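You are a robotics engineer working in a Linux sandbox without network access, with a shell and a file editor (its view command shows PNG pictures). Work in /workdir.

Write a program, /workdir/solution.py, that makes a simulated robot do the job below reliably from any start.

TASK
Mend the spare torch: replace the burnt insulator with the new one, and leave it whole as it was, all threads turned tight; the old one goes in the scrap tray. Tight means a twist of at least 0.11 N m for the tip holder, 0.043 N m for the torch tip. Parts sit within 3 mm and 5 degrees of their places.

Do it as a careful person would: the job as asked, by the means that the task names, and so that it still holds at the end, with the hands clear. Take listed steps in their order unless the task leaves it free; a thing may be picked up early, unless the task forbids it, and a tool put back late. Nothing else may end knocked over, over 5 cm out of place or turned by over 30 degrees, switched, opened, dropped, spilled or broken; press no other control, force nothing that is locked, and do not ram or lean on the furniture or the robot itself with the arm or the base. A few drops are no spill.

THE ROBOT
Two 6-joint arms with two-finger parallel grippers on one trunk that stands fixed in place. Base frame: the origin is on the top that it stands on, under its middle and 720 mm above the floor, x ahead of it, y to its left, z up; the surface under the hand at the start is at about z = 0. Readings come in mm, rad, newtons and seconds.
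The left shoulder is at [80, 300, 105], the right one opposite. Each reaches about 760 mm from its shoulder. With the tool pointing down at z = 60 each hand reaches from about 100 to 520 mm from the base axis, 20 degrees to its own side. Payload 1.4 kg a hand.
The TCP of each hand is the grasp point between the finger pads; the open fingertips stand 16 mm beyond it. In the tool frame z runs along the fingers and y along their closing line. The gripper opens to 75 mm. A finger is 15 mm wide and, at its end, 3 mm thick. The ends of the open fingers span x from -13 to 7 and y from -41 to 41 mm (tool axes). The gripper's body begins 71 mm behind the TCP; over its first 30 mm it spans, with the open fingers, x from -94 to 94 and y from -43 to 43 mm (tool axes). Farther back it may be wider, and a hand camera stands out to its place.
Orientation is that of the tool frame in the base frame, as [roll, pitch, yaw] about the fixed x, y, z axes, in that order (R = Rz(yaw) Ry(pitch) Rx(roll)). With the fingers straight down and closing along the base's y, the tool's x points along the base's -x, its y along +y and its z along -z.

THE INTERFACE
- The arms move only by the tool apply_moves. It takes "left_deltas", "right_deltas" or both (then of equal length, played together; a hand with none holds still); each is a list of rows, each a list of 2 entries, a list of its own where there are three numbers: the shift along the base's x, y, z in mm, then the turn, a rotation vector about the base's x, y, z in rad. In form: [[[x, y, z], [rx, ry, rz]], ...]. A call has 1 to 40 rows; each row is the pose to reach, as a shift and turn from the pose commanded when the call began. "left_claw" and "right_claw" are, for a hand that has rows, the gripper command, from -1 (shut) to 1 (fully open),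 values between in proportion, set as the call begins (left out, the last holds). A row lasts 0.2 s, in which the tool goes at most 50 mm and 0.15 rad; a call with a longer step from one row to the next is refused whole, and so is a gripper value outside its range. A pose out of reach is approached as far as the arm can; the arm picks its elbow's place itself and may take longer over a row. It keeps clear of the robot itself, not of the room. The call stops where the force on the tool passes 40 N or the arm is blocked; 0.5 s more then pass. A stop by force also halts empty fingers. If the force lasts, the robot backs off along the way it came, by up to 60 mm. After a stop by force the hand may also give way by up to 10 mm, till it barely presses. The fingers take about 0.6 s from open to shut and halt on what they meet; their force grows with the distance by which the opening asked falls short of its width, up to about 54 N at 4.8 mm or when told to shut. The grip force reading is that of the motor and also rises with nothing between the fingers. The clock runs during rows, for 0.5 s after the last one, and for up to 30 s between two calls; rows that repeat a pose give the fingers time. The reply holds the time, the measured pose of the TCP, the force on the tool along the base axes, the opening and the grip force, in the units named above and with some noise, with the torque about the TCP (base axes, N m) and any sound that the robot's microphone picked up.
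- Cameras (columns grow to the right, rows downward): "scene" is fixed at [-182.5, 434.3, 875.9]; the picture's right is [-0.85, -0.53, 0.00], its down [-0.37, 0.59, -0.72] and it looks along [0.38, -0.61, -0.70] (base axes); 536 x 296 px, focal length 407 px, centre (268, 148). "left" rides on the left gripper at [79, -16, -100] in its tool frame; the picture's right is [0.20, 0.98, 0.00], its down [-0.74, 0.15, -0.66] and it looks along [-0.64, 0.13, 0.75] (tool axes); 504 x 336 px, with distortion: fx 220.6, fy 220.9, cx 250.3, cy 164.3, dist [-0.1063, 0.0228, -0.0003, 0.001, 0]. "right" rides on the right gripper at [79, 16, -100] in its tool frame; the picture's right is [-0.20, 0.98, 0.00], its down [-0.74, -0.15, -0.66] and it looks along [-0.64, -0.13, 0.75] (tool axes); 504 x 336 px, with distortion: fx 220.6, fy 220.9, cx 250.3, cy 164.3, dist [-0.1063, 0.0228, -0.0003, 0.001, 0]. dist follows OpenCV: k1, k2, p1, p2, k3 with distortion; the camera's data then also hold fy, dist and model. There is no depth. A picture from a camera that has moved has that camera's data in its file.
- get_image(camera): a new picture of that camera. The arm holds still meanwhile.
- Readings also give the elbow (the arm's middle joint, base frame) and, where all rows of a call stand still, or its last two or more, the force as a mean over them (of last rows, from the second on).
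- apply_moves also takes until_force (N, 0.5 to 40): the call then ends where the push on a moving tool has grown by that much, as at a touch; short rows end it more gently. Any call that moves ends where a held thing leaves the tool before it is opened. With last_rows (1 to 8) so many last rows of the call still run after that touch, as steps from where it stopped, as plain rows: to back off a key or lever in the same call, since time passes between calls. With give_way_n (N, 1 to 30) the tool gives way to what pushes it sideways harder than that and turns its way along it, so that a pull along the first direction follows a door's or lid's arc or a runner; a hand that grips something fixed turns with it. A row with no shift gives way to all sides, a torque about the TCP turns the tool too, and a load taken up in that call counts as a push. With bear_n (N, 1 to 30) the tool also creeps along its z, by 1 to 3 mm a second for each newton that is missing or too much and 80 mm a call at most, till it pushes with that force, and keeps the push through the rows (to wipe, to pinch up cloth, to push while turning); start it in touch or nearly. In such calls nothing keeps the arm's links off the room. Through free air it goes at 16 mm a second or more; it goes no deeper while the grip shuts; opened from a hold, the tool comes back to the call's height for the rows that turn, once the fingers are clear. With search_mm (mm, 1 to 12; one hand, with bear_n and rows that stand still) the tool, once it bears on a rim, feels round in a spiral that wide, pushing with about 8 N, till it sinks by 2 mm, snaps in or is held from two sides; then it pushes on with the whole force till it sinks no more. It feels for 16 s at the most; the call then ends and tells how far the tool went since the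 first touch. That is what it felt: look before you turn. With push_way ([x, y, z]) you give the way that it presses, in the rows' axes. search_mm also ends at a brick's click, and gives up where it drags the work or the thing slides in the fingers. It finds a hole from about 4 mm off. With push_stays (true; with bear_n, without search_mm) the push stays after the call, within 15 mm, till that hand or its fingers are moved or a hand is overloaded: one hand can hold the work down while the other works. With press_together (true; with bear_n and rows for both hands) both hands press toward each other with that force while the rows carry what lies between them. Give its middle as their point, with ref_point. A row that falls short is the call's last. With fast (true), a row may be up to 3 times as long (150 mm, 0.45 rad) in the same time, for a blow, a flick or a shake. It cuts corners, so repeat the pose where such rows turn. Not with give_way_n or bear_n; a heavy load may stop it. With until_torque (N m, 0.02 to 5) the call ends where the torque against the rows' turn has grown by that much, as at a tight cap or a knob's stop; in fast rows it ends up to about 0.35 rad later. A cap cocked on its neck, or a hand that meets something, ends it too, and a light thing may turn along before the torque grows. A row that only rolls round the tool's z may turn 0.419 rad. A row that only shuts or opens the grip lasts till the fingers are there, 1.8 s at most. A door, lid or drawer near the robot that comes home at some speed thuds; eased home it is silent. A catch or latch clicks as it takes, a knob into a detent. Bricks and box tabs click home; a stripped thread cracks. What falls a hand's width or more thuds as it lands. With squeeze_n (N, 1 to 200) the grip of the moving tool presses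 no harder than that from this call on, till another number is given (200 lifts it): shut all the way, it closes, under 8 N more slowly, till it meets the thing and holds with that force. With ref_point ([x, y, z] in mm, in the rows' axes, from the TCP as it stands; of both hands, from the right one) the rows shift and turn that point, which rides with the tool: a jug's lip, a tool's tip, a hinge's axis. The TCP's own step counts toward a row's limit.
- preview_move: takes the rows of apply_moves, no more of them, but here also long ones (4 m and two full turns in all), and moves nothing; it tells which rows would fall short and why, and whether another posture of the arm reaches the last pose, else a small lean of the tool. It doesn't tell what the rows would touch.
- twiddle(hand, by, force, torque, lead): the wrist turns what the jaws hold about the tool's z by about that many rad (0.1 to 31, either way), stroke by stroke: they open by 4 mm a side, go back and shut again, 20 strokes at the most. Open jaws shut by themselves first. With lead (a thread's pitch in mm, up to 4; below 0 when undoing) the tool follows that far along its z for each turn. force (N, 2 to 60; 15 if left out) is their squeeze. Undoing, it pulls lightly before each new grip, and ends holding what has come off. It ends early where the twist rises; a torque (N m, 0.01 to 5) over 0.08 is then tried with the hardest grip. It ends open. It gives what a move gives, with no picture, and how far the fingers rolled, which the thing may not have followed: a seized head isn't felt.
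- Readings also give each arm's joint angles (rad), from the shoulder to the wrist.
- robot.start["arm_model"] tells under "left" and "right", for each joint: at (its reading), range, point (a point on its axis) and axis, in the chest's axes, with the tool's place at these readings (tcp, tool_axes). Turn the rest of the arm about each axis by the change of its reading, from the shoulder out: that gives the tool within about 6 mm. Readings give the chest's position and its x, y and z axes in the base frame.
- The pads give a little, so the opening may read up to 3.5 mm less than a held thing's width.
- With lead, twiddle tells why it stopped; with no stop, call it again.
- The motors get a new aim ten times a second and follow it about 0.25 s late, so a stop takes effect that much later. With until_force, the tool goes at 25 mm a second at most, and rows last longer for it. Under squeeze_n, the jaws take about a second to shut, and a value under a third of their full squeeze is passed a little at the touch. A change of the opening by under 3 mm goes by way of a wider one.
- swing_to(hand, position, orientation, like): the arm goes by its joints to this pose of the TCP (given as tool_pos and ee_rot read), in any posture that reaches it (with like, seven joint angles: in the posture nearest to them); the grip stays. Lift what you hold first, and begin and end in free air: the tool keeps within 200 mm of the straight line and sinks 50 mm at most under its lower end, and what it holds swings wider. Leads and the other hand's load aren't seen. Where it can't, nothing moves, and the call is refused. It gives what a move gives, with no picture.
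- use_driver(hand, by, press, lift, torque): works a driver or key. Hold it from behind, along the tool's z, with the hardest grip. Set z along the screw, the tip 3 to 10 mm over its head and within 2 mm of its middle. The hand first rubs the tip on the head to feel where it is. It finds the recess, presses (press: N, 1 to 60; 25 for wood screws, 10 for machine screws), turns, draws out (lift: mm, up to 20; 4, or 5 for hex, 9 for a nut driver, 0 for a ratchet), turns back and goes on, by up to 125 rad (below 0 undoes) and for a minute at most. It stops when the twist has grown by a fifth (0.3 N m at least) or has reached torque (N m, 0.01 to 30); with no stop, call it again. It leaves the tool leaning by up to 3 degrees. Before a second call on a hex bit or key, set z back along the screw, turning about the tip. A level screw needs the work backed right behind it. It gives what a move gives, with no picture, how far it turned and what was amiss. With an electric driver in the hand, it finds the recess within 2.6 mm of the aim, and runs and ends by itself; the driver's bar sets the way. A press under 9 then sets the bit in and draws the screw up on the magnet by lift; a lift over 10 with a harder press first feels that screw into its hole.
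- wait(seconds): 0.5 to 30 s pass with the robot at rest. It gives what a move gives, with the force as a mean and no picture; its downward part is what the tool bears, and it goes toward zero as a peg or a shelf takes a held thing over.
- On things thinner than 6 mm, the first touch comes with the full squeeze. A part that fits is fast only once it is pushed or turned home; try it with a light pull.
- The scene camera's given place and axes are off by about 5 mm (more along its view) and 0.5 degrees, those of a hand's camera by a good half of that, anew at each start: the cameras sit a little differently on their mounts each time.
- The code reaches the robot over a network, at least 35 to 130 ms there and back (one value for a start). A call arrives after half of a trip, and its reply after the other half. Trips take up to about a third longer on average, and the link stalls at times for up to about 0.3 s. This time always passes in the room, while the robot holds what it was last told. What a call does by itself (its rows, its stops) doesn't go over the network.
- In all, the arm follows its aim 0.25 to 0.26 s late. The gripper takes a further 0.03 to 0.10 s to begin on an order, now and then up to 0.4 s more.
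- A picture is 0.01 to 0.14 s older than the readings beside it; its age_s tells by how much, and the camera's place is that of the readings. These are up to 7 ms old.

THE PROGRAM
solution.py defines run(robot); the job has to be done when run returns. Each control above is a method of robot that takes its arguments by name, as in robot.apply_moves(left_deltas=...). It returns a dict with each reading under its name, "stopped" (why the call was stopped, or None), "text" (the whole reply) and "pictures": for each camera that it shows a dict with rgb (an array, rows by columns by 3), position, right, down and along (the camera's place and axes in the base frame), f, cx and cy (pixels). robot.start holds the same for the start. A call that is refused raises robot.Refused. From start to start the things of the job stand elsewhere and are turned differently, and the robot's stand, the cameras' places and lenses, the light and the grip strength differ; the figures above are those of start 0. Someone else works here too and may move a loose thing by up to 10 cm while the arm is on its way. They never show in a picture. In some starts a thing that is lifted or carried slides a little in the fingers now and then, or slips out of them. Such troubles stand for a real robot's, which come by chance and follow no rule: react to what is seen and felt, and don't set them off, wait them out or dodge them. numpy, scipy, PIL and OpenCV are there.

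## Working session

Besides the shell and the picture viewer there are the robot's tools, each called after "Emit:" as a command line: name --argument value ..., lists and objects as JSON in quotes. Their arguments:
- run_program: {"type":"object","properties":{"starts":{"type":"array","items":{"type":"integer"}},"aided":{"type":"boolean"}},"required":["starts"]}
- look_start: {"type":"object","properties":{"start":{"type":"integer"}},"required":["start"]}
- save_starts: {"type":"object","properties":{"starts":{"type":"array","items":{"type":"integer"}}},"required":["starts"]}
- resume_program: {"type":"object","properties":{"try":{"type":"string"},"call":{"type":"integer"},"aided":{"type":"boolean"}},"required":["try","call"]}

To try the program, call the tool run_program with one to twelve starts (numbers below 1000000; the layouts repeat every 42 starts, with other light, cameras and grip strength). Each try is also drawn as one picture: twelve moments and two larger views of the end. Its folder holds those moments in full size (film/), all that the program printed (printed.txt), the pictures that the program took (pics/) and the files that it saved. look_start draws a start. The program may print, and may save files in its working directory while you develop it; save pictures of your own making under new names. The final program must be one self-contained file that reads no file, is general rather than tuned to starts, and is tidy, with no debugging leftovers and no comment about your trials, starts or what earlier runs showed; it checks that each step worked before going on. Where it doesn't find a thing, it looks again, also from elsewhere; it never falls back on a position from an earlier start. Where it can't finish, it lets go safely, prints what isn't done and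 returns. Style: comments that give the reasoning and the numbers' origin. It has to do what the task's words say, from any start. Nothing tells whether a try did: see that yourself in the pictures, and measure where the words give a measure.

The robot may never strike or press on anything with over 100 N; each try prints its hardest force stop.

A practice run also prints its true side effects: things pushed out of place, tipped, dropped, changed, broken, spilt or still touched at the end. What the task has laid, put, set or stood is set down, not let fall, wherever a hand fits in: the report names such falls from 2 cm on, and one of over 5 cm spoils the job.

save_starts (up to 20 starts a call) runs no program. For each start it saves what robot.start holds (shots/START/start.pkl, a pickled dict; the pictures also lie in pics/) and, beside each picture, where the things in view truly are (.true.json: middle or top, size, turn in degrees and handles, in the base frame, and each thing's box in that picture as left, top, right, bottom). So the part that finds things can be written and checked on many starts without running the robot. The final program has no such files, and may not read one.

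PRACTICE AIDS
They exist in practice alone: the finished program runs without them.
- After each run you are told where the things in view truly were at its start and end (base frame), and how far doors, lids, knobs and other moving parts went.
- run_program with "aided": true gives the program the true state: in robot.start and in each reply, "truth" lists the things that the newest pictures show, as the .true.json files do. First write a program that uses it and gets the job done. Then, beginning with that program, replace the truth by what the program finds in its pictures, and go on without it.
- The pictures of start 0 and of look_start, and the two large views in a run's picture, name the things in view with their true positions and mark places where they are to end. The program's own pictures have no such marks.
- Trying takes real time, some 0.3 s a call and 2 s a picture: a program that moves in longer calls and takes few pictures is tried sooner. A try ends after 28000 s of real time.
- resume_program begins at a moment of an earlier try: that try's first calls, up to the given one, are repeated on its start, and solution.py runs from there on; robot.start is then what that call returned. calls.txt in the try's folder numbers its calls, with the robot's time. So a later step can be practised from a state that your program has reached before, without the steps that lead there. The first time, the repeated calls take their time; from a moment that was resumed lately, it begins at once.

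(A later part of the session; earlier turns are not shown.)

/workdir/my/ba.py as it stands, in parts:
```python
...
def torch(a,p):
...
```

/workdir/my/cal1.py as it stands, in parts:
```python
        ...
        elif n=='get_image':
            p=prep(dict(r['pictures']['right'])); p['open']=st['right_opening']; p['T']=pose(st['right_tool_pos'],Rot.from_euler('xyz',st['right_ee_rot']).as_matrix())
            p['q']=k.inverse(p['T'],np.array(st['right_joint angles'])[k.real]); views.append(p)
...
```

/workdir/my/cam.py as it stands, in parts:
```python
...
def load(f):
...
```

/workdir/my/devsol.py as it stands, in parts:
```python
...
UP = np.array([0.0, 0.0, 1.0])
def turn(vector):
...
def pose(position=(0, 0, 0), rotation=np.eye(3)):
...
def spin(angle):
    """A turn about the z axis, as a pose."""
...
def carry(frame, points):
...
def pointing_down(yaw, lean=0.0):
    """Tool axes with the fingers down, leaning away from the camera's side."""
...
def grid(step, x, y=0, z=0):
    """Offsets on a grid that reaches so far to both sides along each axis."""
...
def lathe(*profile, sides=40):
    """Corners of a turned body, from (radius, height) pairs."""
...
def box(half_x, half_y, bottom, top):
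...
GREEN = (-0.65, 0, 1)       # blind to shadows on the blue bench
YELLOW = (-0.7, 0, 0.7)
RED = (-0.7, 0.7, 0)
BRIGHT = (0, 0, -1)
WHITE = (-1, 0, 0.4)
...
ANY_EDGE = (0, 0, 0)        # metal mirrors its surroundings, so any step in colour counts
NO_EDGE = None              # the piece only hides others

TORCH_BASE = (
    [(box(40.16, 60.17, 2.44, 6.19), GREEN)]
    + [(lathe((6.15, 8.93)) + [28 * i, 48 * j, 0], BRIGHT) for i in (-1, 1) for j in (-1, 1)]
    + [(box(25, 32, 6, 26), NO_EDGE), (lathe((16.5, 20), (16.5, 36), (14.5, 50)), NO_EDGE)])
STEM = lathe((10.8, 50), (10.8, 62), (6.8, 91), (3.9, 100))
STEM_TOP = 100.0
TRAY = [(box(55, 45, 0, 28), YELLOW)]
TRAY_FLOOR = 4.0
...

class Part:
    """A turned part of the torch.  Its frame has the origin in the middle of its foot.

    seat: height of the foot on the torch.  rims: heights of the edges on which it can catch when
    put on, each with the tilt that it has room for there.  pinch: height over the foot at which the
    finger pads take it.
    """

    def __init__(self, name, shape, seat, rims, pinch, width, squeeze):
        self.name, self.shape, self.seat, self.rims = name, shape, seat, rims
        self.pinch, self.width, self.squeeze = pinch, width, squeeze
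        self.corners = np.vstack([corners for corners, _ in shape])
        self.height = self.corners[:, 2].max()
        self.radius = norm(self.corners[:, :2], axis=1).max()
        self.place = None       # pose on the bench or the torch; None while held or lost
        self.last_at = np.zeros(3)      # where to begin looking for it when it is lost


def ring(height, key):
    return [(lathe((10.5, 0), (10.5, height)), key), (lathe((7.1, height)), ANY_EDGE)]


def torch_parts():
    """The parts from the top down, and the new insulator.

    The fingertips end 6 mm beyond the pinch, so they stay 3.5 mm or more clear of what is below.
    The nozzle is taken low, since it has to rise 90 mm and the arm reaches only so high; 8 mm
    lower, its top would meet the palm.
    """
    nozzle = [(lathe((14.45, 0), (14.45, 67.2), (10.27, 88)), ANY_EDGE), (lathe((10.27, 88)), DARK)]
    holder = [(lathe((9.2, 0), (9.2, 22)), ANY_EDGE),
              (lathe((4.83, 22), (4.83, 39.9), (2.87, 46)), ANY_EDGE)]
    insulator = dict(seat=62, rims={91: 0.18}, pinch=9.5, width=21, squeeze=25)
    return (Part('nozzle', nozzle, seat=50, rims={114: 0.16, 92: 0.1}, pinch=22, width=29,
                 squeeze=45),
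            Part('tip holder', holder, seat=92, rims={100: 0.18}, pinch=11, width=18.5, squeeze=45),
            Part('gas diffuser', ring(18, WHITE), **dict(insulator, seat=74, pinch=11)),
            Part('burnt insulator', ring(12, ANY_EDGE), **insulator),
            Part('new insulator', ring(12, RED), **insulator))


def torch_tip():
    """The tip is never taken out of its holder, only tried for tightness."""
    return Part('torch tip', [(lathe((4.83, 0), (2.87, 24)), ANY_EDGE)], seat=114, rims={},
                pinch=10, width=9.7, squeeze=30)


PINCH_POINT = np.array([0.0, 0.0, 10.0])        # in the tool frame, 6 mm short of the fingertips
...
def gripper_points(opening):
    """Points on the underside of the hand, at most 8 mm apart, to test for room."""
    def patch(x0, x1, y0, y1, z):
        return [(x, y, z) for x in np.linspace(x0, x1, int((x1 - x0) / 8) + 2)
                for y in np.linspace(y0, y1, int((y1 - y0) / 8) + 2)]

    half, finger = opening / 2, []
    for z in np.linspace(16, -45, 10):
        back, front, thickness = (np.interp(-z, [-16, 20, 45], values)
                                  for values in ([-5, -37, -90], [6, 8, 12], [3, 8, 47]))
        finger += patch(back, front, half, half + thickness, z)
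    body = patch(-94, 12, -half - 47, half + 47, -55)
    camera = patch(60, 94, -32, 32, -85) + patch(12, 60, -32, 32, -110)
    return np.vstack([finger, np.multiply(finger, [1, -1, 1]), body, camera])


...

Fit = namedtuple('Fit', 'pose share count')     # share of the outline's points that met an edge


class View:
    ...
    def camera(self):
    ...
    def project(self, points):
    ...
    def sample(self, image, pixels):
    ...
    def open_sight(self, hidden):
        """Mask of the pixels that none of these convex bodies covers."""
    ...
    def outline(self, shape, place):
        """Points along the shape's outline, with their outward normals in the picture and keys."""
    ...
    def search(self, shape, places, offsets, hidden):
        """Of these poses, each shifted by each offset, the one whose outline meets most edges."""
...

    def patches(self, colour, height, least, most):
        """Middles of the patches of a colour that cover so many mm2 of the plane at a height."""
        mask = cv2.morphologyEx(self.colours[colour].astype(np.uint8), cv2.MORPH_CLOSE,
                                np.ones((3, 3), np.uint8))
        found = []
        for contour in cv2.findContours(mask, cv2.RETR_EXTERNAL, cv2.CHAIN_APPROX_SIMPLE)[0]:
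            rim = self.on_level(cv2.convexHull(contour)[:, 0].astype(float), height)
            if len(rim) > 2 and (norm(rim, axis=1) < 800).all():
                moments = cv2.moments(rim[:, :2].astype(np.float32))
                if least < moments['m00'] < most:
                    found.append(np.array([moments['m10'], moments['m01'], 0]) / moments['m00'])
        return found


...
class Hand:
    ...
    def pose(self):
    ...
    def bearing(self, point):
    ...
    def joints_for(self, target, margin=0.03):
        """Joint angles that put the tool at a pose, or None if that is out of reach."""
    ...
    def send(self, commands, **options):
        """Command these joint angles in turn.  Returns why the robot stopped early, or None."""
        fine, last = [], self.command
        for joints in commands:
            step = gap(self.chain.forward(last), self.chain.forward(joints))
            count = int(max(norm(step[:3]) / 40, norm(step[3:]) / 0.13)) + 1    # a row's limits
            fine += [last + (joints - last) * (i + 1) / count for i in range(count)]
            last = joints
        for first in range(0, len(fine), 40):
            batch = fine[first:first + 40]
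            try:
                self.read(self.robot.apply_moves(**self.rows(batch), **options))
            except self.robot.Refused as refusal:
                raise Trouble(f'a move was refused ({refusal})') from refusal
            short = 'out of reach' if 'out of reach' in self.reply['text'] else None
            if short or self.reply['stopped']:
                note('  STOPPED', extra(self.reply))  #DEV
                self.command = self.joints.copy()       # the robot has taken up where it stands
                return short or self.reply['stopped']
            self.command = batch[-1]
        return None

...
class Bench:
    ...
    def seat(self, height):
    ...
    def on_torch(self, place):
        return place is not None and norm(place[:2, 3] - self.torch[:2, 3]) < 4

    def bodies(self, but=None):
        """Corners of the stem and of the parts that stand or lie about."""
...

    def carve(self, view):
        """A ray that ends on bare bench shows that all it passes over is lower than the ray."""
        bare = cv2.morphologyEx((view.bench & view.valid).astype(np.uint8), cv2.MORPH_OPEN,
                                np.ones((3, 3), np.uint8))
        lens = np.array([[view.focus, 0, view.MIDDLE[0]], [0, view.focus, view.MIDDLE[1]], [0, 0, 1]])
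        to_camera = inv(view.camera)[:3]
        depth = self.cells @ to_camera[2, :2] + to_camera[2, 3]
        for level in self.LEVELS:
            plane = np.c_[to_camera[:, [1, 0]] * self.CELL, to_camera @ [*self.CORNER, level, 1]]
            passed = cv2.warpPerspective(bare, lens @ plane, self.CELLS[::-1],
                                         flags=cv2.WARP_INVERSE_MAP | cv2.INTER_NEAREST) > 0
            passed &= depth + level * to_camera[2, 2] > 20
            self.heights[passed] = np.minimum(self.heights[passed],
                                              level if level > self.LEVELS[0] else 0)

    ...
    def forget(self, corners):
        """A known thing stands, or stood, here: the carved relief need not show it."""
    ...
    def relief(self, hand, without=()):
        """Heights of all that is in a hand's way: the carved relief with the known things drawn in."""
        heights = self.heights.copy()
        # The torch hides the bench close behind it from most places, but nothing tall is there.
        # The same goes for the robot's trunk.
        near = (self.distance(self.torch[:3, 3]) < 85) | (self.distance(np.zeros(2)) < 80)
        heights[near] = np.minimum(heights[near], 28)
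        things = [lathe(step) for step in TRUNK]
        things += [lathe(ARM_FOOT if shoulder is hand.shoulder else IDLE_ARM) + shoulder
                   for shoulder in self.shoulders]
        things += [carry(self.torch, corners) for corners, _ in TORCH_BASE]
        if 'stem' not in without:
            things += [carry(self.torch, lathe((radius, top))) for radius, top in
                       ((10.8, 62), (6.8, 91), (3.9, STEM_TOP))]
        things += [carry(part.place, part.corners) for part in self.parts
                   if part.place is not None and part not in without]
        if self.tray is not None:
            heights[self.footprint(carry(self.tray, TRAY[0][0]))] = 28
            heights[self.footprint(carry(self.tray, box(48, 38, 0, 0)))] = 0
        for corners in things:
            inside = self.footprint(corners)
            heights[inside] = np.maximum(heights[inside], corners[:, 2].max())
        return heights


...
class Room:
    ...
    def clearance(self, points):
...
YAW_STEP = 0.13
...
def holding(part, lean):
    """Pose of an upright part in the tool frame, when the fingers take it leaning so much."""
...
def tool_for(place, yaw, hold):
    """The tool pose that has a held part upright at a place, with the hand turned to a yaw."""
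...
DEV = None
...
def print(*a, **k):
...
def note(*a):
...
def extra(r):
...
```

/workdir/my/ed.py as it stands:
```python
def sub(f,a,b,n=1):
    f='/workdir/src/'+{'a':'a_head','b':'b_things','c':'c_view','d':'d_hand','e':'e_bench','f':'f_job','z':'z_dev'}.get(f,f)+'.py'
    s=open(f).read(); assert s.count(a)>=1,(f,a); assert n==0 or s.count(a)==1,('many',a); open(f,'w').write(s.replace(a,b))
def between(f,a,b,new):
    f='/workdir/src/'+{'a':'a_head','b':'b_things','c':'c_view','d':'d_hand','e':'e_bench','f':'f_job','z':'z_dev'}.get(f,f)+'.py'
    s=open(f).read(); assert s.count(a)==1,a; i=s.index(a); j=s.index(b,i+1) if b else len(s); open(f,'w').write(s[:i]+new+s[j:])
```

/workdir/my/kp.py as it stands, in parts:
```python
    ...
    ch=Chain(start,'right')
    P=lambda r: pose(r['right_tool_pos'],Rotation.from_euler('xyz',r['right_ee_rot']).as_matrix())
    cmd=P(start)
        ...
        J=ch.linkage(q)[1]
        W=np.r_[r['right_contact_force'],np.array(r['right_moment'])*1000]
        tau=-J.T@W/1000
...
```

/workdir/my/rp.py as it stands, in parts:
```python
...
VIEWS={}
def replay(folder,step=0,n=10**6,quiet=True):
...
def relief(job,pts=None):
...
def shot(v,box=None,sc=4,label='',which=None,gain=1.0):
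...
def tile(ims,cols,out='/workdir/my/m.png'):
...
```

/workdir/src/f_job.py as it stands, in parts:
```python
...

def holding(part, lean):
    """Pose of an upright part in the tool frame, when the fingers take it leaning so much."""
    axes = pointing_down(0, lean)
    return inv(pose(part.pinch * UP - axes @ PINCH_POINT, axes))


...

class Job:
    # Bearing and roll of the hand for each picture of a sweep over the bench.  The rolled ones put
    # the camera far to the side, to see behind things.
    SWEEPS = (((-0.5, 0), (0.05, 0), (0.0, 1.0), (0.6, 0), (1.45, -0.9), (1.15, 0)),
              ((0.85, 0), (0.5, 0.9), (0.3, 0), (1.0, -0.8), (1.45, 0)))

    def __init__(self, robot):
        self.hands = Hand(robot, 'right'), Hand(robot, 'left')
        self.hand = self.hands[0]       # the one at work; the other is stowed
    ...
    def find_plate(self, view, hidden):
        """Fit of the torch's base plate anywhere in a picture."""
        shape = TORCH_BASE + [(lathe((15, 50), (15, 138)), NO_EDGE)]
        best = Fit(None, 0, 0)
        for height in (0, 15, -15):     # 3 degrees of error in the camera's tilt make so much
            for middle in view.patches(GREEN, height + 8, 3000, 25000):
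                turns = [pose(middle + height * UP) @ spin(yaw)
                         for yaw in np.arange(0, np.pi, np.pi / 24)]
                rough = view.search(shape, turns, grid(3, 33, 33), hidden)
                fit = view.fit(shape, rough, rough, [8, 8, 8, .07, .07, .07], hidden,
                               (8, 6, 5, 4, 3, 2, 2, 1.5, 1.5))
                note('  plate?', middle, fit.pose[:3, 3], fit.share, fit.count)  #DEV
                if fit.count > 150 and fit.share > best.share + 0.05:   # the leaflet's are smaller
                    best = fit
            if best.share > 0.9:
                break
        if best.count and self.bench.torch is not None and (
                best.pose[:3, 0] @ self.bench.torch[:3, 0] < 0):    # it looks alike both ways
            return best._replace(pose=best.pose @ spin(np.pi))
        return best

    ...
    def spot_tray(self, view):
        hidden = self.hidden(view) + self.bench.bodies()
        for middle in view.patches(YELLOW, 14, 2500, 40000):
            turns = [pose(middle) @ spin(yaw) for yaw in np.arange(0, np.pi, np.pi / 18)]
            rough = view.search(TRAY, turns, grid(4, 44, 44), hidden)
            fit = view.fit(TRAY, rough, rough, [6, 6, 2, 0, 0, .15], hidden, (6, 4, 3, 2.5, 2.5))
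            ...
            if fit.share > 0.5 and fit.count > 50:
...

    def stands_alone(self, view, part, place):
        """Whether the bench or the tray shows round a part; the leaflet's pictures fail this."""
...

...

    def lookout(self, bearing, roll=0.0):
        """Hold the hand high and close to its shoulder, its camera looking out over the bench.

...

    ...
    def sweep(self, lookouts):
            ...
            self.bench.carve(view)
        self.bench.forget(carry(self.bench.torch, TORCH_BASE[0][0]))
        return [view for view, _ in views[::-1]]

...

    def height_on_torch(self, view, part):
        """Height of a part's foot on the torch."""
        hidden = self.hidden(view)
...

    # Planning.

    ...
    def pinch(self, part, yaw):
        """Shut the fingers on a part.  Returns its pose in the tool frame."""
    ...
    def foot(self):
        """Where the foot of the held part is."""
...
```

View /workdir/my/m.png

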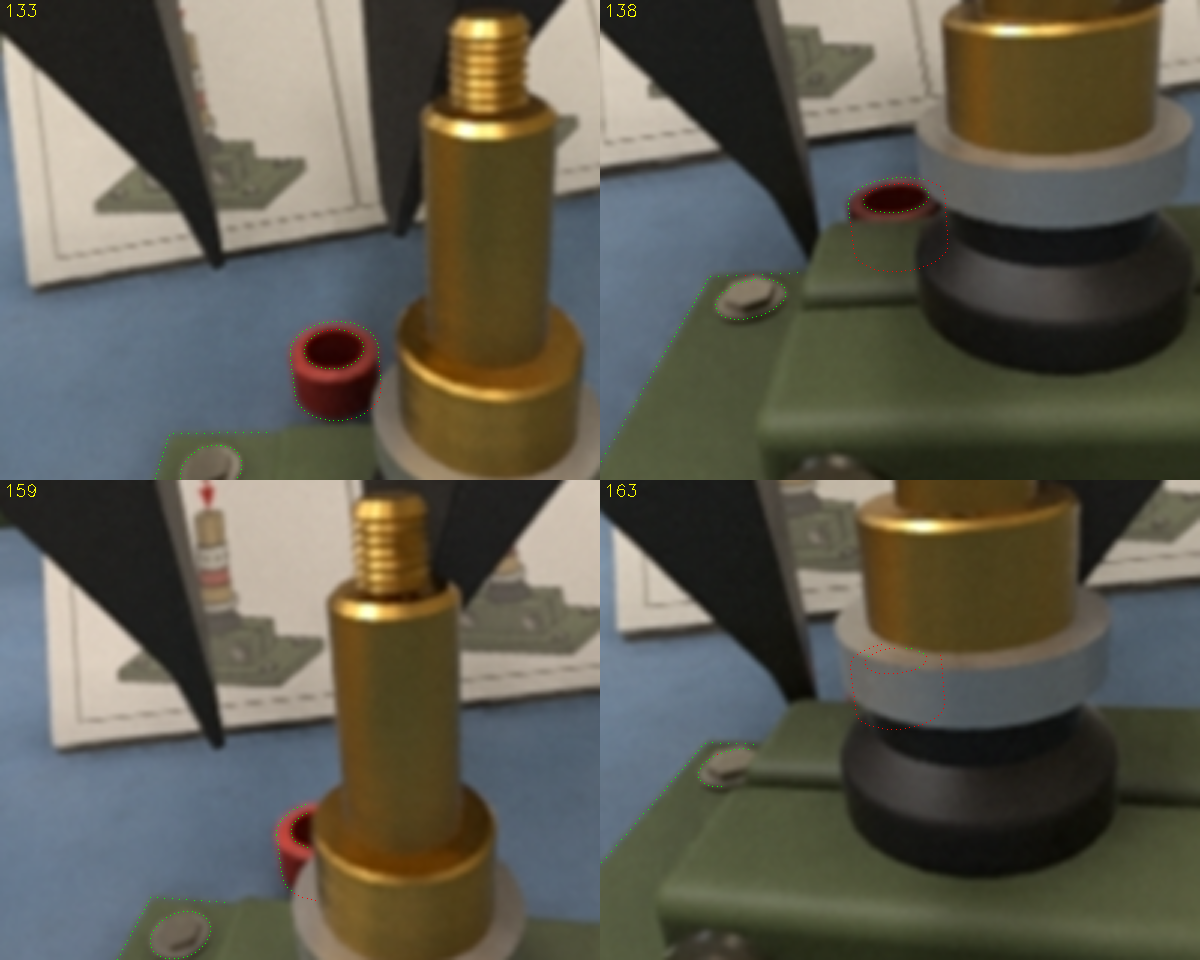

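```bash
cd /workdir; cat > my/t1.py <<'EOF'
import sys; sys.path.insert(0,'/workdir/my')
from rp import *
ims=[]
for f,n in (('runs/027_start50',130),('runs/027_start49',131)):
    job=replay(f,5,n); h=job.hand; p=job.new
    room=job.room(h,p,p.place); pts=gripper_points(37)
    print(f,p.place[:3,3],job.bench.torch[:3,3])
    for lean in (-.2,-.1,0,.1,.2,.3,.5):
        row=[]
        for sw in YAW_STEP*np.arange(-17,18):
            low=tool_for(p.place,h.bearing(p.place[:3,3])+sw,holding(p,lean))
            c=room.clearance(carry(low,pts)); row.append(f'{c:2d}' + ('' if h.joints_for(low,.05) is not None else 'x').ljust(1))
        print(f'{lean:4.1f}',''.join(row))
    ims.append(relief(job)[150:450,200:650].repeat(2,0).repeat(2,1))
tile(ims,2)
start,log,st=pickle.load(open('runs/027_start49/log.pkl','rb'))
for i in range(154,170):
    n,k,r=log[i]
    if n=='apply_moves': print(i+1,r['right_tool_pos'],r['right_contact_force'],r['right_moment'],extra(r))
EOF
python my/t1.py
```

```text
runs/027_start50 [276.1  -87.16   0.  ] [ 213.36 -114.38    0.  ]
-0.2  0  0  0  0  0  0  0  0  0  0  0  0  0  0  0  0  0  0  0  0  0  0  0  0  0  0  0  0  0  0  0  0  0  0  0 
-0.1  0x 0  0  0  0  0  0  0  0  0  0  0  0  0  0  0  0  0  0  0  0  0  0  0  0  0  0  0  0  0  0  0  0  0  0x
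 0.0  0x 0  0  0  0  0  0  0  0  0  0  0  0  0  0  0  0  0  0  0  0  0  0  0  0  0  0  0  0  0  0  0  0  0  0x
 0.1  0x 0x 0  0  0  0  0  0  0  0  0  0  0  0  0  0  0  0  0  0  0  0  0  0  0  0  0  0  0  0  0  0  0  0  0x
 0.2  0x 0x 0  0  0  0  0  0  0  0  0  0  0  0  0  0  0  0  0  0  0  0  0  0  0  0  0  0  0  0  0  0  0  0x 0x
 0.3  0x 0x 0  0  0  0  0  0  0  0  0  0  0  0  0  0  0  0  0  0  0  0  0  0  0  0  0  0  0  0  0  0  0  0x 0x
 0.5  0x 0x 0x 0  0  0  0  0  0  0  0  0  0  3  0  0  0  0  0  0  0  0  0  0  0  0  0  0  0  0  0  0  0x 0x 0x
runs/027_start49 [ 184.05 -187.18    0.  ] [ 179.57 -104.27    0.  ]
-0.2  0  0  0  0  0  0  0  0  0  0  0  0  0  0  0  0  0  0  0  0  0  0  0  0  0  0  0  0  0  0  0  0  0  0  0 
-0.1  0  3  0  0  0  0  0  0  0  0  0  0  0  0  0  0  0  0  0  0  0  0  0  0  0  0  0  0  0  0  0  0  0  0  0 
 0.0  0x 3  3  0  0  0  0  0  0  0  0  0  0  0  0  0  0  0  0  0  0  0  0  0  0  0  0  0  0  0  0  0  0  0  0 
 0.1  0x 0x 0  0  3  0  0  0  0  0  0  0  0  0  0  0  0  0  0  0  0  0  0  0  0  0  0  0  0  0  0  0  0  0  0 
 0.2  0x 0x 0x 0  0  0  0  0  0  0  0  0  0  0  0  0  0  0  0  0  0  0  0  0  0  0  0  0  0  0  0  0  0  0  0x
 0.3  0x 0x 0x 3  0  0  0  0  0  0  0  0  0  0  0  0  0  0  0  0  0  0  0  6  6  3  0  0  0  0  0  0  0  0x 0x
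 0.5  0x 0x 0x 0x 0x 0  0  0  0  0  0  0  0  0  0  0  0  0  0  0  0  0  0  9  3  0  0  0  0  0  0  0x 0x 0x 0x
155 [100.4, -153.4, 195.8] [-1.1, -1.2, -1.8] [0.03, 0.02, 0.02] []
156 [167.6, -187.7, 63.4] [1.2, 0.9, 1.1] [-0.02, 0.07, -0.01] []
158 [165.5, -189.3, 23.1] [-0.9, -0.8, 5.5] [-0.06, -0.09, -0.07] []
159 [165.4, -189.2, 23.2] [-1.0, -1.9, 7.4] [-0.09, -0.09, 0.01] []
160 [165.4, -189.2, 23.2] [-1.7, -0.7, 7.9] [-0.09, -0.12, -0.03] []
162 [164.7, -188.6, 22.7] [-1.7, -4.7, 7.3] [-0.05, -0.13, -0.05] []
163 [164.7, -188.9, 22.3] [-1.3, -3.5, 8.1] [-0.06, -0.09, -0.06] []
164 [165.6, -189.1, 23.2] [-1.8, -2.2, 8.1] [-0.08, -0.09, -0.09] []
166 [165.1, -188.9, 22.7] [-2.2, -2.2, 8.4] [-0.06, -0.1, 0.0] []
167 [165.3, -188.6, 22.7] [-1.3, -2.5, 3.4] [-0.03, -0.01, 0.01] []
168 [165.2, -188.1, 23.5] [-1.7, -3.9, 7.9] [-0.09, -0.1, -0.09] []
170 [165.0, -188.2, 23.2] [-1.3, -4.7, 8.7] [-0.05, -0.12, -0.02] []
```

View /workdir/my/m.png

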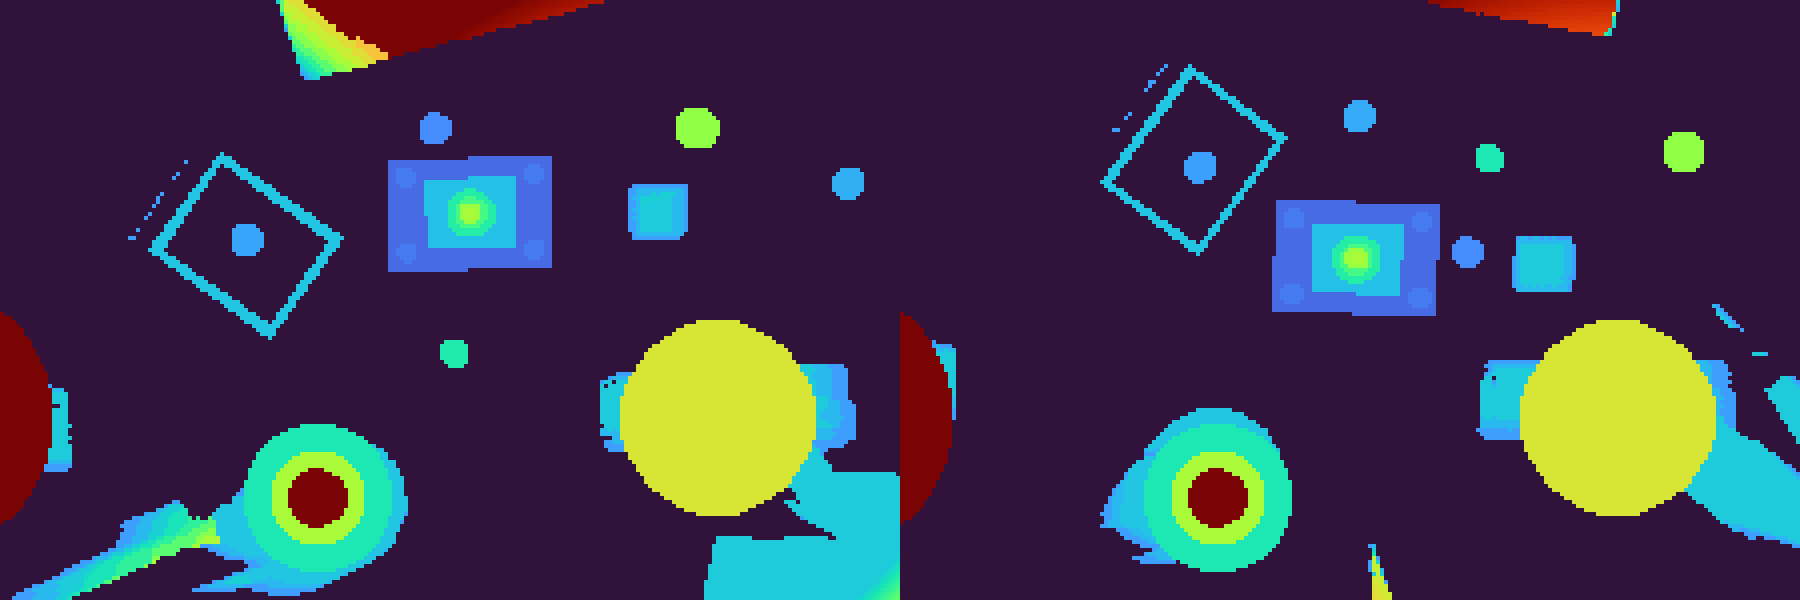

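```bash
cd /workdir; cat > my/t1.py <<'EOF'
import sys; sys.path.insert(0,'/workdir/my')
from rp import *
start,log,st=pickle.load(open('runs/027_start64/log.pkl','rb'))
for i in range(140,147):
    n,k,r=log[i]
    if n=='apply_moves': print(i+1,r['right_tool_pos'],r['right_ee_rot'],r['right_opening'],r['right_contact_force'],r['right_moment'],extra(r),[(t['name'],t.get('centre')) for t in r.get('truth',[]) if 'tray' in t['name'] or 'burnt' in t['name']])
job=replay('runs/027_start64',4,148)
ims=[shot(VIEWS[k],(100,0,500,300),1.5 and 2,k) for k in (142,147)]
start,log,st=pickle.load(open('runs/027_start48/log.pkl','rb'))
for i in range(100,108):
    n,k,r=log[i]
    if n=='apply_moves': print(i+1,r['right_tool_pos'],r['right_ee_rot'],r['right_opening'],r['right_contact_force'],r['right_moment'],extra(r),[(t['name'],t.get('centre')) for t in r.get('truth',[]) if 'holder' in t['name']])
job=replay('runs/027_start48',2,118)
print(sorted(VIEWS))
ims+=[shot(VIEWS[k],(100,0,500,300),2,k,which=[]) for k in (106,116)]
tile(ims,2)
EOF
python my/t1.py
```

```text
141 [243.7, 151.9, 58.2] [3.1, 0.166, -1.812] 19.8 [-1.2, -3.7, -0.5] [0.03, 0.0, 0.01] [] [('burnt insulator', [241.0, 163.0, 42.0]), ('scrap tray', None), ('scrap tray', [239.0, 154.0, 14.0])]
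143 [244.6, 148.7, 26.3] [3.098, 0.168, -1.822] 19.8 [1.8, 4.1, 2.7] [-0.07, 0.01, 0.02] [] [('burnt insulator', [240.0, 160.0, 10.0]), ('scrap tray', None), ('scrap tray', [239.0, 154.0, 14.0])]
144 [244.1, 148.7, 26.3] [3.096, 0.166, -1.821] 19.8 [1.6, 3.1, 1.7] [-0.07, 0.01, 0.0] [] [('burnt insulator', [240.0, 160.0, 10.0]), ('scrap tray', None), ('scrap tray', [239.0, 154.0, 14.0])]
145 [243.7, 148.9, 26.5] [3.094, 0.168, -1.821] 36.7 [1.2, 4.0, 1.9] [-0.04, -0.01, 0.0] [] [('burnt insulator', [247.0, 158.0, 10.0]), ('scrap tray', None), ('scrap tray', [247.0, 152.0, 14.0])]
146 [244.4, 148.9, 60.9] [3.094, 0.164, -1.82] 36.7 [-2.2, -3.8, -1.0] [0.03, -0.02, -0.02] [] [('burnt insulator', [247.0, 158.0, 10.0]), ('scrap tray', None), ('scrap tray', [247.0, 152.0, 14.0])]
101 [217.0, -57.3, 136.9] [-3.138, -0.028, -0.51] 16.5 [-0.1, -2.1, -1.8] [0.03, -0.01, -0.01] [] [('tip holder', [214.0, -56.0, 122.0])]
103 [180.7, -77.7, 136.5] [-3.124, -0.023, -0.984] 0.0 [-0.1, -0.6, -0.2] [-0.03, 0.0, -0.02] ['stopped in row 16 (right hand): the held thing left the tool; the commanded pose is now the measured one'] [('tip holder', [160.0, -81.0, 9.0])]
104 [181.1, -77.4, 136.5] [-3.124, -0.023, -0.974] 0.0 [-1.3, -1.0, -0.1] [-0.01, 0.0, 0.0] [] [('tip holder', [160.0, -81.0, 9.0])]
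105 [181.5, -77.3, 136.5] [-3.124, -0.023, -0.974] 44.5 [-0.4, -0.4, -0.1] [0.03, 0.01, -0.03] [] [('tip holder', [160.0, -81.0, 9.0])]
107 [135.8, -164.1, 160.3] [-3.1, 0.021, -2.114] 44.5 [0.2, 0.4, 1.3] [0.02, 0.01, 0.02] [] [('tip holder', [160.0, -81.0, 9.0])]
108 [136.1, -163.6, 193.3] [-3.114, 0.192, -2.122] 44.5 [-0.3, -0.2, -0.6] [0.09, -0.01, 0.04] [] [('tip holder', [160.0, -81.0, 9.0])]
[45, 47, 55, 57, 65, 74, 82, 89, 97, 102, 106, 110, 112, 114, 116, 118]
```

View /workdir/my/m.png

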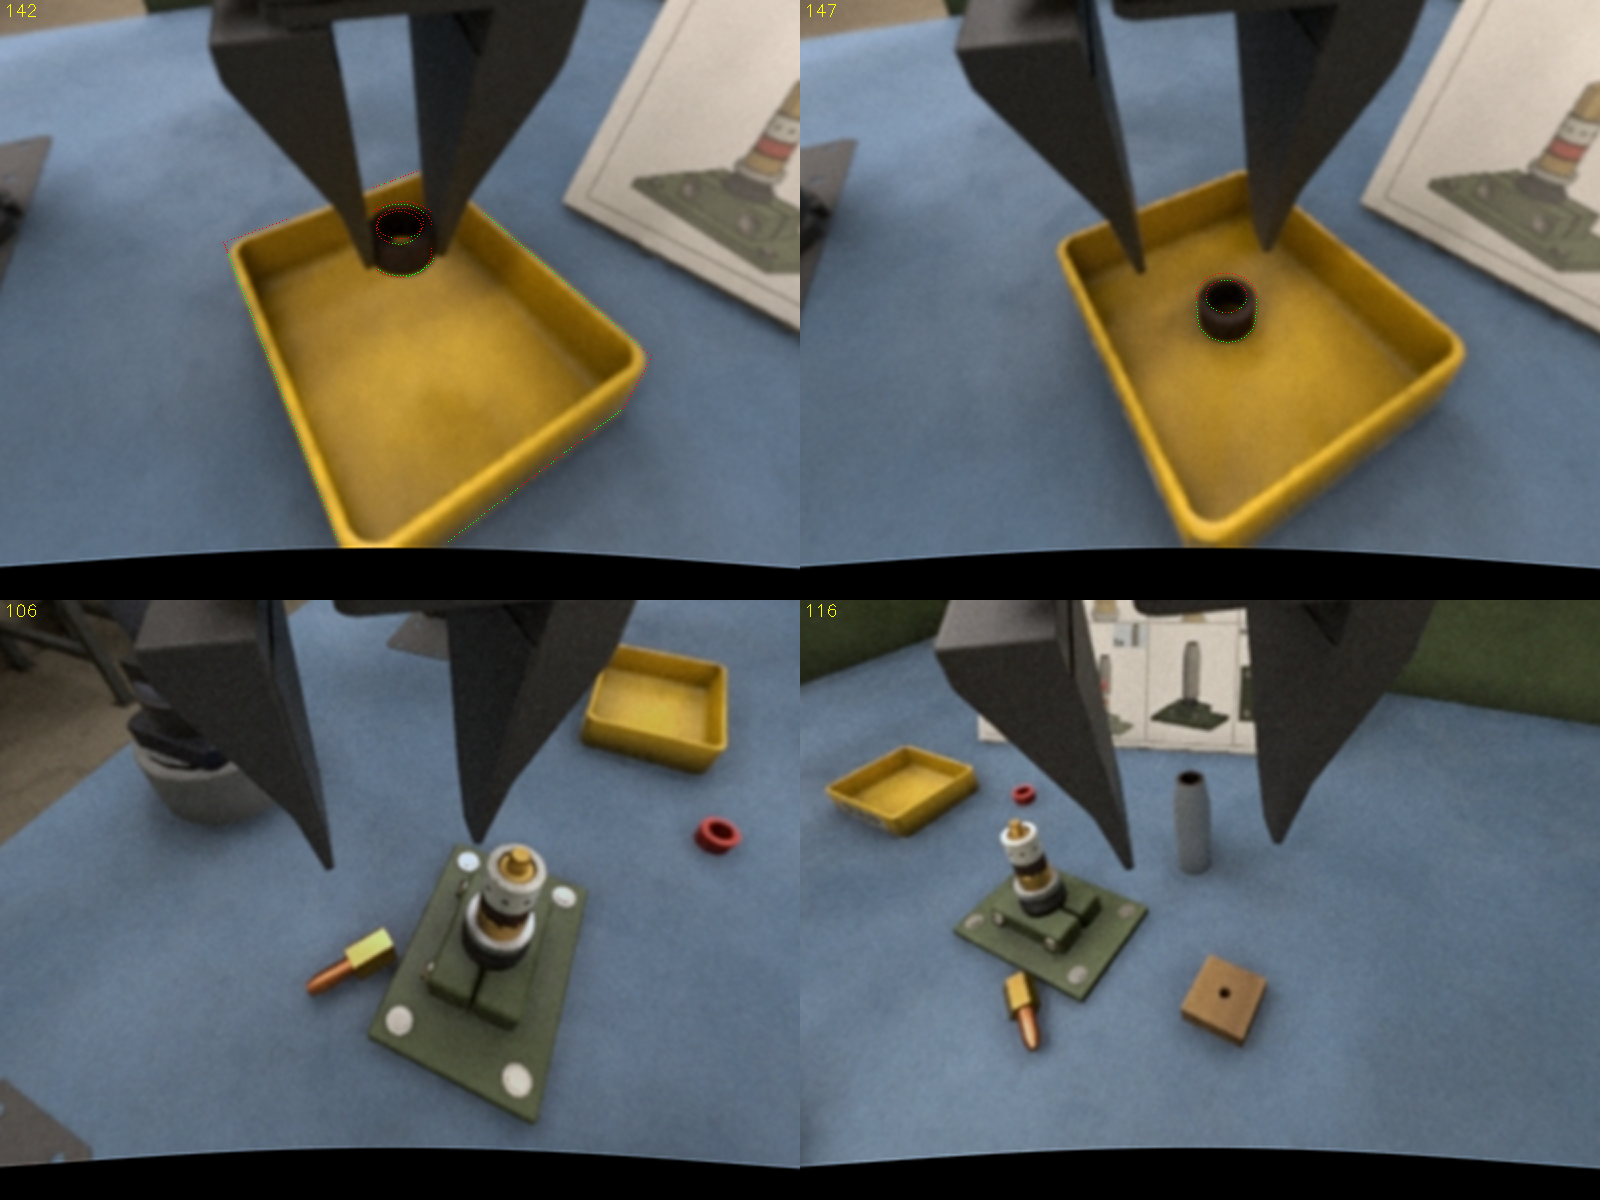

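```bash
cd /workdir; cp -r src src_bak1; python - <<'EOF'
import sys; sys.path.insert(0,'my')
from ed import *
# ---- things
between('b','class Part:','def ring(','''class Part:
    """A turned part of the torch.  Its frame has the origin in the middle of its foot.

    seat: height of the foot on the torch.  rims: heights of the edges on which it can catch when
    put on, each with the tilt that it has room for there.  pinch: height over the foot at which the
    finger pads take it.  upending: the same when it lies, and a tilt from which it rights itself.
    """

    def __init__(self, name, shape, seat, rims, pinch, width, squeeze, upending=None):
        self.name, self.shape, self.seat, self.rims = name, shape, seat, rims
        self.pinch, self.width, self.squeeze, self.upending = pinch, width, squeeze, upending
        self.body = [piece for piece in shape if np.ptp(piece[0][:, 2])]    # without the bore's rim
        self.corners = np.vstack([corners for corners, _ in shape])
        self.height = self.corners[:, 2].max()
        self.radius = norm(self.corners[:, :2], axis=1).max()
        self.place = None       # pose on the bench or the torch; None while held or lost


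''')
between('b','    insulator = dict(','def torch_tip','''    insulator = dict(seat=62, rims={91: 0.18}, pinch=9.5, width=21, squeeze=25, upending=(6, 0.35))
    return (Part('nozzle', nozzle, seat=50, rims={114: 0.16, 92: 0.1}, pinch=22, width=29,
                 squeeze=45, upending=(50, 0)),
            Part('tip holder', holder, seat=92, rims={100: 0.18}, pinch=11, width=18.5, squeeze=45,
                 upending=(16, 0.2)),
            Part('gas diffuser', ring(18, WHITE),
                 **dict(insulator, seat=74, pinch=11, upending=(9, 0.35))),
            Part('burnt insulator', ring(12, ANY_EDGE), **insulator),
            Part('new insulator', ring(12, RED), **insulator))


''')
sub('b','''TORCH_BASE = (
    [(box(40.16, 60.17, 2.44, 6.19), GREEN)]
    + [(lathe((6.15, 8.93)) + [28 * i, 48 * j, 0], BRIGHT) for i in (-1, 1) for j in (-1, 1)]
    + [(box(25, 32, 6, 26), NO_EDGE), (lathe((16.5, 20), (16.5, 36), (14.5, 50)), NO_EDGE)])
''','''PLATE = box(40.16, 60.17, 2.44, 6.19)
BOLTS = [lathe((6.15, 8.93)) + [28 * i, 48 * j, 0] for i in (-1, 1) for j in (-1, 1)]
CLAMP = box(25, 32, 6, 26)
COLLAR = lathe((16.5, 20), (16.5, 36), (14.5, 50))
TORCH_BASE = ([(PLATE, GREEN)] + [(bolt, BRIGHT) for bolt in BOLTS]
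              + [(CLAMP, NO_EDGE), (COLLAR, NO_EDGE)])
''')
sub('b','''    return np.vstack([finger, np.multiply(finger, [1, -1, 1]), body, camera])''','''    wrist = lathe(*((45, z) for z in range(-130, -250, -15)), sides=24)
    return np.vstack([finger, np.multiply(finger, [1, -1, 1]), body, camera, wrist])''')
sub('b','"""Points on the underside of the hand, at most 8 mm apart, to test for room."""','"""Points on the underside of the hand, about 8 mm apart, to test for room."""')
# ---- view
sub('c','''# share of the outline's points that met an edge
''','''# share of the outline's points that met an edge
NO_FIT = Fit(None, 0.0, 0)
''')
sub('c','''    def patches(self, colour, height, least, most):
        """Middles of the patches of a colour that cover so many mm2 of the plane at a height."""
        mask = cv2.morphologyEx(self.colours[colour].astype(np.uint8), cv2.MORPH_CLOSE,
                                np.ones((3, 3), np.uint8))
''','''    def patches(self, mask, height, least, most):
        """Middles of the patches of a mask that cover so many mm2 of the plane at a height."""
        mask = cv2.morphologyEx(mask.astype(np.uint8), cv2.MORPH_CLOSE, np.ones((3, 3), np.uint8))
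''')
sub('f','view.patches(GREEN,','view.patches(view.colours[GREEN],')
sub('f','view.patches(YELLOW,','view.patches(view.colours[YELLOW],')
sub('f','Fit(None, 0, 0)','NO_FIT',0)
sub('f','carry(self.bench.torch, TORCH_BASE[0][0])','carry(self.bench.torch, PLATE)')
# ---- bench
sub('e','''        things += [carry(self.torch, corners) for corners, _ in TORCH_BASE]
''','''        # The plate is left out: a fingertip that lands on it is only 3 mm too high.
        things += [carry(self.torch, corners) for corners in (*BOLTS, CLAMP, COLLAR)]
''')
sub('e','''    def carve(self''','''    def floor(self, point):
        """Height of what a part would rest on at a point."""
        for place, corners, height in ((self.torch, CLAMP, CLAMP[-1, 2]),
                                       (self.torch, PLATE, PLATE[-1, 2]),
                                       (self.tray, TRAY[0][0], TRAY_FLOOR)):
            if place is not None and (np.abs(carry(inv(place), point)) < corners[-1])[:2].all():
                return height
        return 0.0

    def carve(self''')
sub('e','return place is not None and norm(place[:2, 3] - self.torch[:2, 3]) < 4','return place is not None and norm(place[:2, 3] - self.torch[:2, 3]) < 5')
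# ---- job helpers
between('f','def holding(part','class Job:','''def lying(place):
    return place[2, 2] < 0.5


def laid(part, point, heading):
    """Pose of a part that lies with its middle over a point and its top toward a heading."""
    return (pose(point + part.radius * UP) @ spin(heading) @ pose(rotation=turn([0, np.pi / 2, 0]))
            @ pose(-part.height / 2 * UP))


def dip(lean):
    """How far the fingertip's lower corner is below the pinch."""
    return 6 * (np.cos(lean) + abs(np.sin(lean)))


def hold_at(point, lean):
    """A part's pose in the tool frame, when the fingers pinch a point of it and lean from its axis."""
    axes = pointing_down(0, lean)
    return inv(pose(point - axes @ PINCH_POINT, axes))


def lean_of(hold):
    return np.arctan2(-hold[0, 2], -hold[2, 2])


def holding(part, lean):
    """The hold on a standing part."""
    return hold_at((part.pinch + dip(lean) - dip(0)) * UP, lean)


def holding_across(part, lean, way):
    """The hold on a lying part whose top points away from the camera (way 1) or to it (way -1)."""
    over = max(dip(lean) + 3.5 - part.radius, 0)
    return hold_at(np.array([-way * over, 0, part.upending[0]]), lean + way * np.pi / 2)


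def upending_holds(part):
    """The hand leans as far as the bench lets it, to have most of a quarter turn left the other way."""
    return [holding_across(part, -0.5, 1), holding_across(part, 0.75, -1)]


def tool_for(place, yaw, hold):
    """The tool pose that has a held part at a place, turned about its axis by a yaw."""
    return (place if lying(place) else pose(place[:3, 3])) @ spin(yaw) @ inv(hold)


''')
between('f','    def stands_alone','    def lookout','''    def in_front(self, view, part, point):
        """All that may hide a part at a point."""
        bench, eye = self.bench, view.camera[:2, 3]
        things = bench.bodies(but=part) + [carry(bench.torch, piece) for piece in (CLAMP, COLLAR)]
        return self.hidden(view) + [
            corners for corners in things if corners[:, 2].max() > point[2] + 2
            and norm(corners.mean(0)[:2] - eye) < norm(point[:2] - eye)]

    def match(self, view, part, places, reach):
        """Fit of a part that stands or lies within reach of one of these poses."""
        shape = part.body if lying(places[0]) else part.shape
        hidden = self.in_front(view, part, places[0][:3, 3])
        rough = view.search(shape, places, grid(1.5, reach, reach), hidden)
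        fit = view.fit(shape, rough, pose(carry(rough, part.height / 2 * UP)),
                       [3, 3, 0, 0, 0, 0.1 * lying(rough)], hidden, (3, 2, 1.5, 1.5))
        # The bench, the plate or the tray shows round a real part, but not round the leaflet's.
        points, normals, _ = view.outline(shape[:1], fit.pose)
        ground = view.bench | view.colours[YELLOW] | view.colours[GREEN]
        alone = view.sample(ground, view.project(points) + 4 * normals).mean() > 0.3
        note('  match', part.name, 'lying' * int(lying(rough)), carry(fit.pose, part.height / 2 * UP) - self.bench.torch[:3, 3], fit.share, fit.count, alone)  #DEV
        return fit if alone else fit._replace(share=0.0)

    def settle(self, part, fit, least):
        """Take a fit for a part's place, if so great a share of its outline was met."""
        if fit.share < least or fit.count < 15:
            return False
        part.place = fit.pose
        self.bench.forget(carry(part.place, part.corners))
        return True

    def near_place(self, view, part, reach):
        """Fit of a part near the place that it is believed to have."""
        middle = pose(carry(part.place, part.height / 2 * UP))
        turns = np.arange(-0.45, 0.5, 0.15) if lying(part.place) else [0]
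        return self.match(view, part, [middle @ spin(angle) @ inv(middle) @ part.place
                                       for angle in turns], reach)

    def strangers(self, view, part):
        """Mask of all in a picture that is neither the bench nor a known thing."""
        bench = self.bench
        known = self.hidden(view) + bench.bodies(but=part) + [lathe((55, 0), (55, 45), (34, 100))]
        known += [carry(bench.torch, piece) for piece in (*BOLTS, COLLAR)]
        ground = view.bench | view.colours[GREEN]
        if bench.tray is not None:
            ground = ground | view.colours[YELLOW] & ~view.open_sight([carry(bench.tray, TRAY[0][0])])
        return cv2.morphologyEx((view.open_sight(known) & ~ground).astype(np.uint8), cv2.MORPH_OPEN,
                                np.ones((3, 3), np.uint8))

    def spot(self, view, part):
        """The best fit of a part anywhere on the bench in a picture, standing or lying."""
        mask = view.colours[RED] if part is self.new else self.strangers(view, part)
        area, eye, fits = 2 * part.radius * part.height, view.camera[:3, 3], [NO_FIT]
        for middle in view.patches(mask, 0, 0.25 * area, 8 * area):
            for standing, height in (True, part.height / 2), (False, part.radius):
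                # The patch's middle was taken to be on the bench: go up the ray to the part's middle.
                floor = self.bench.floor(middle + (eye - middle) * (height + 6) / eye[2])
                point = middle + (eye - middle) * (floor + height) / eye[2] - height * UP
                places = [pose(point)] if standing else [laid(part, point, heading) for heading
                                                         in np.arange(24) * np.pi / 12]
                fits.append(self.match(view, part, places, 8 + part.height / 5))
        return max(fits, key=lambda fit: fit.share * (fit.count >= 15))

    def fit_on_torch(self, view, part, lowest, highest):
        """Fit of a part on the torch, with its foot between two heights."""
        hidden, middle = self.hidden(view), self.bench.seat((lowest + highest) / 2)
        rough = view.search(part.shape, [middle], grid(1, 0, 0, (highest - lowest) / 2), hidden)
        fit = view.fit(part.shape, rough, rough, [.4, .4, 3, 0, 0, 0], hidden, (3, 2, 1.5, 1.5))
        note('  on torch', part.name, fit.pose[:3, 3] - self.bench.torch[:3, 3], fit.share, fit.count)  #DEV
        return fit

    def height_on_torch(self, view, part):
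        return self.fit_on_torch(view, part, part.seat - 2, part.seat + 10).pose[2, 3]

''')
between('f','    def height_on_torch(self, view, part):\n        """Height','    # Planning','')
EOF
grep -n "last_at\|self.locate\|self.spot(" src/f_job.py
```

```text
290:        if not any(self.spot(view, part) for view in self.look_round()):
305:                self.spot(view, self.new)
492:            if not self.bench.on_torch(part.place) and not self.locate(view, part, part.place, 6):
507:            if not self.locate(view, part, planned, 15):
508:                part.place, part.last_at = None, planned[:3, 3]
509:                self.spot(view, part)
618:        if not self.locate(self.observe(), part, part.place, 6):
619:            part.place, part.last_at = None, place[:3, 3]
816:            part.last_at, hand.part = self.foot(), None
```

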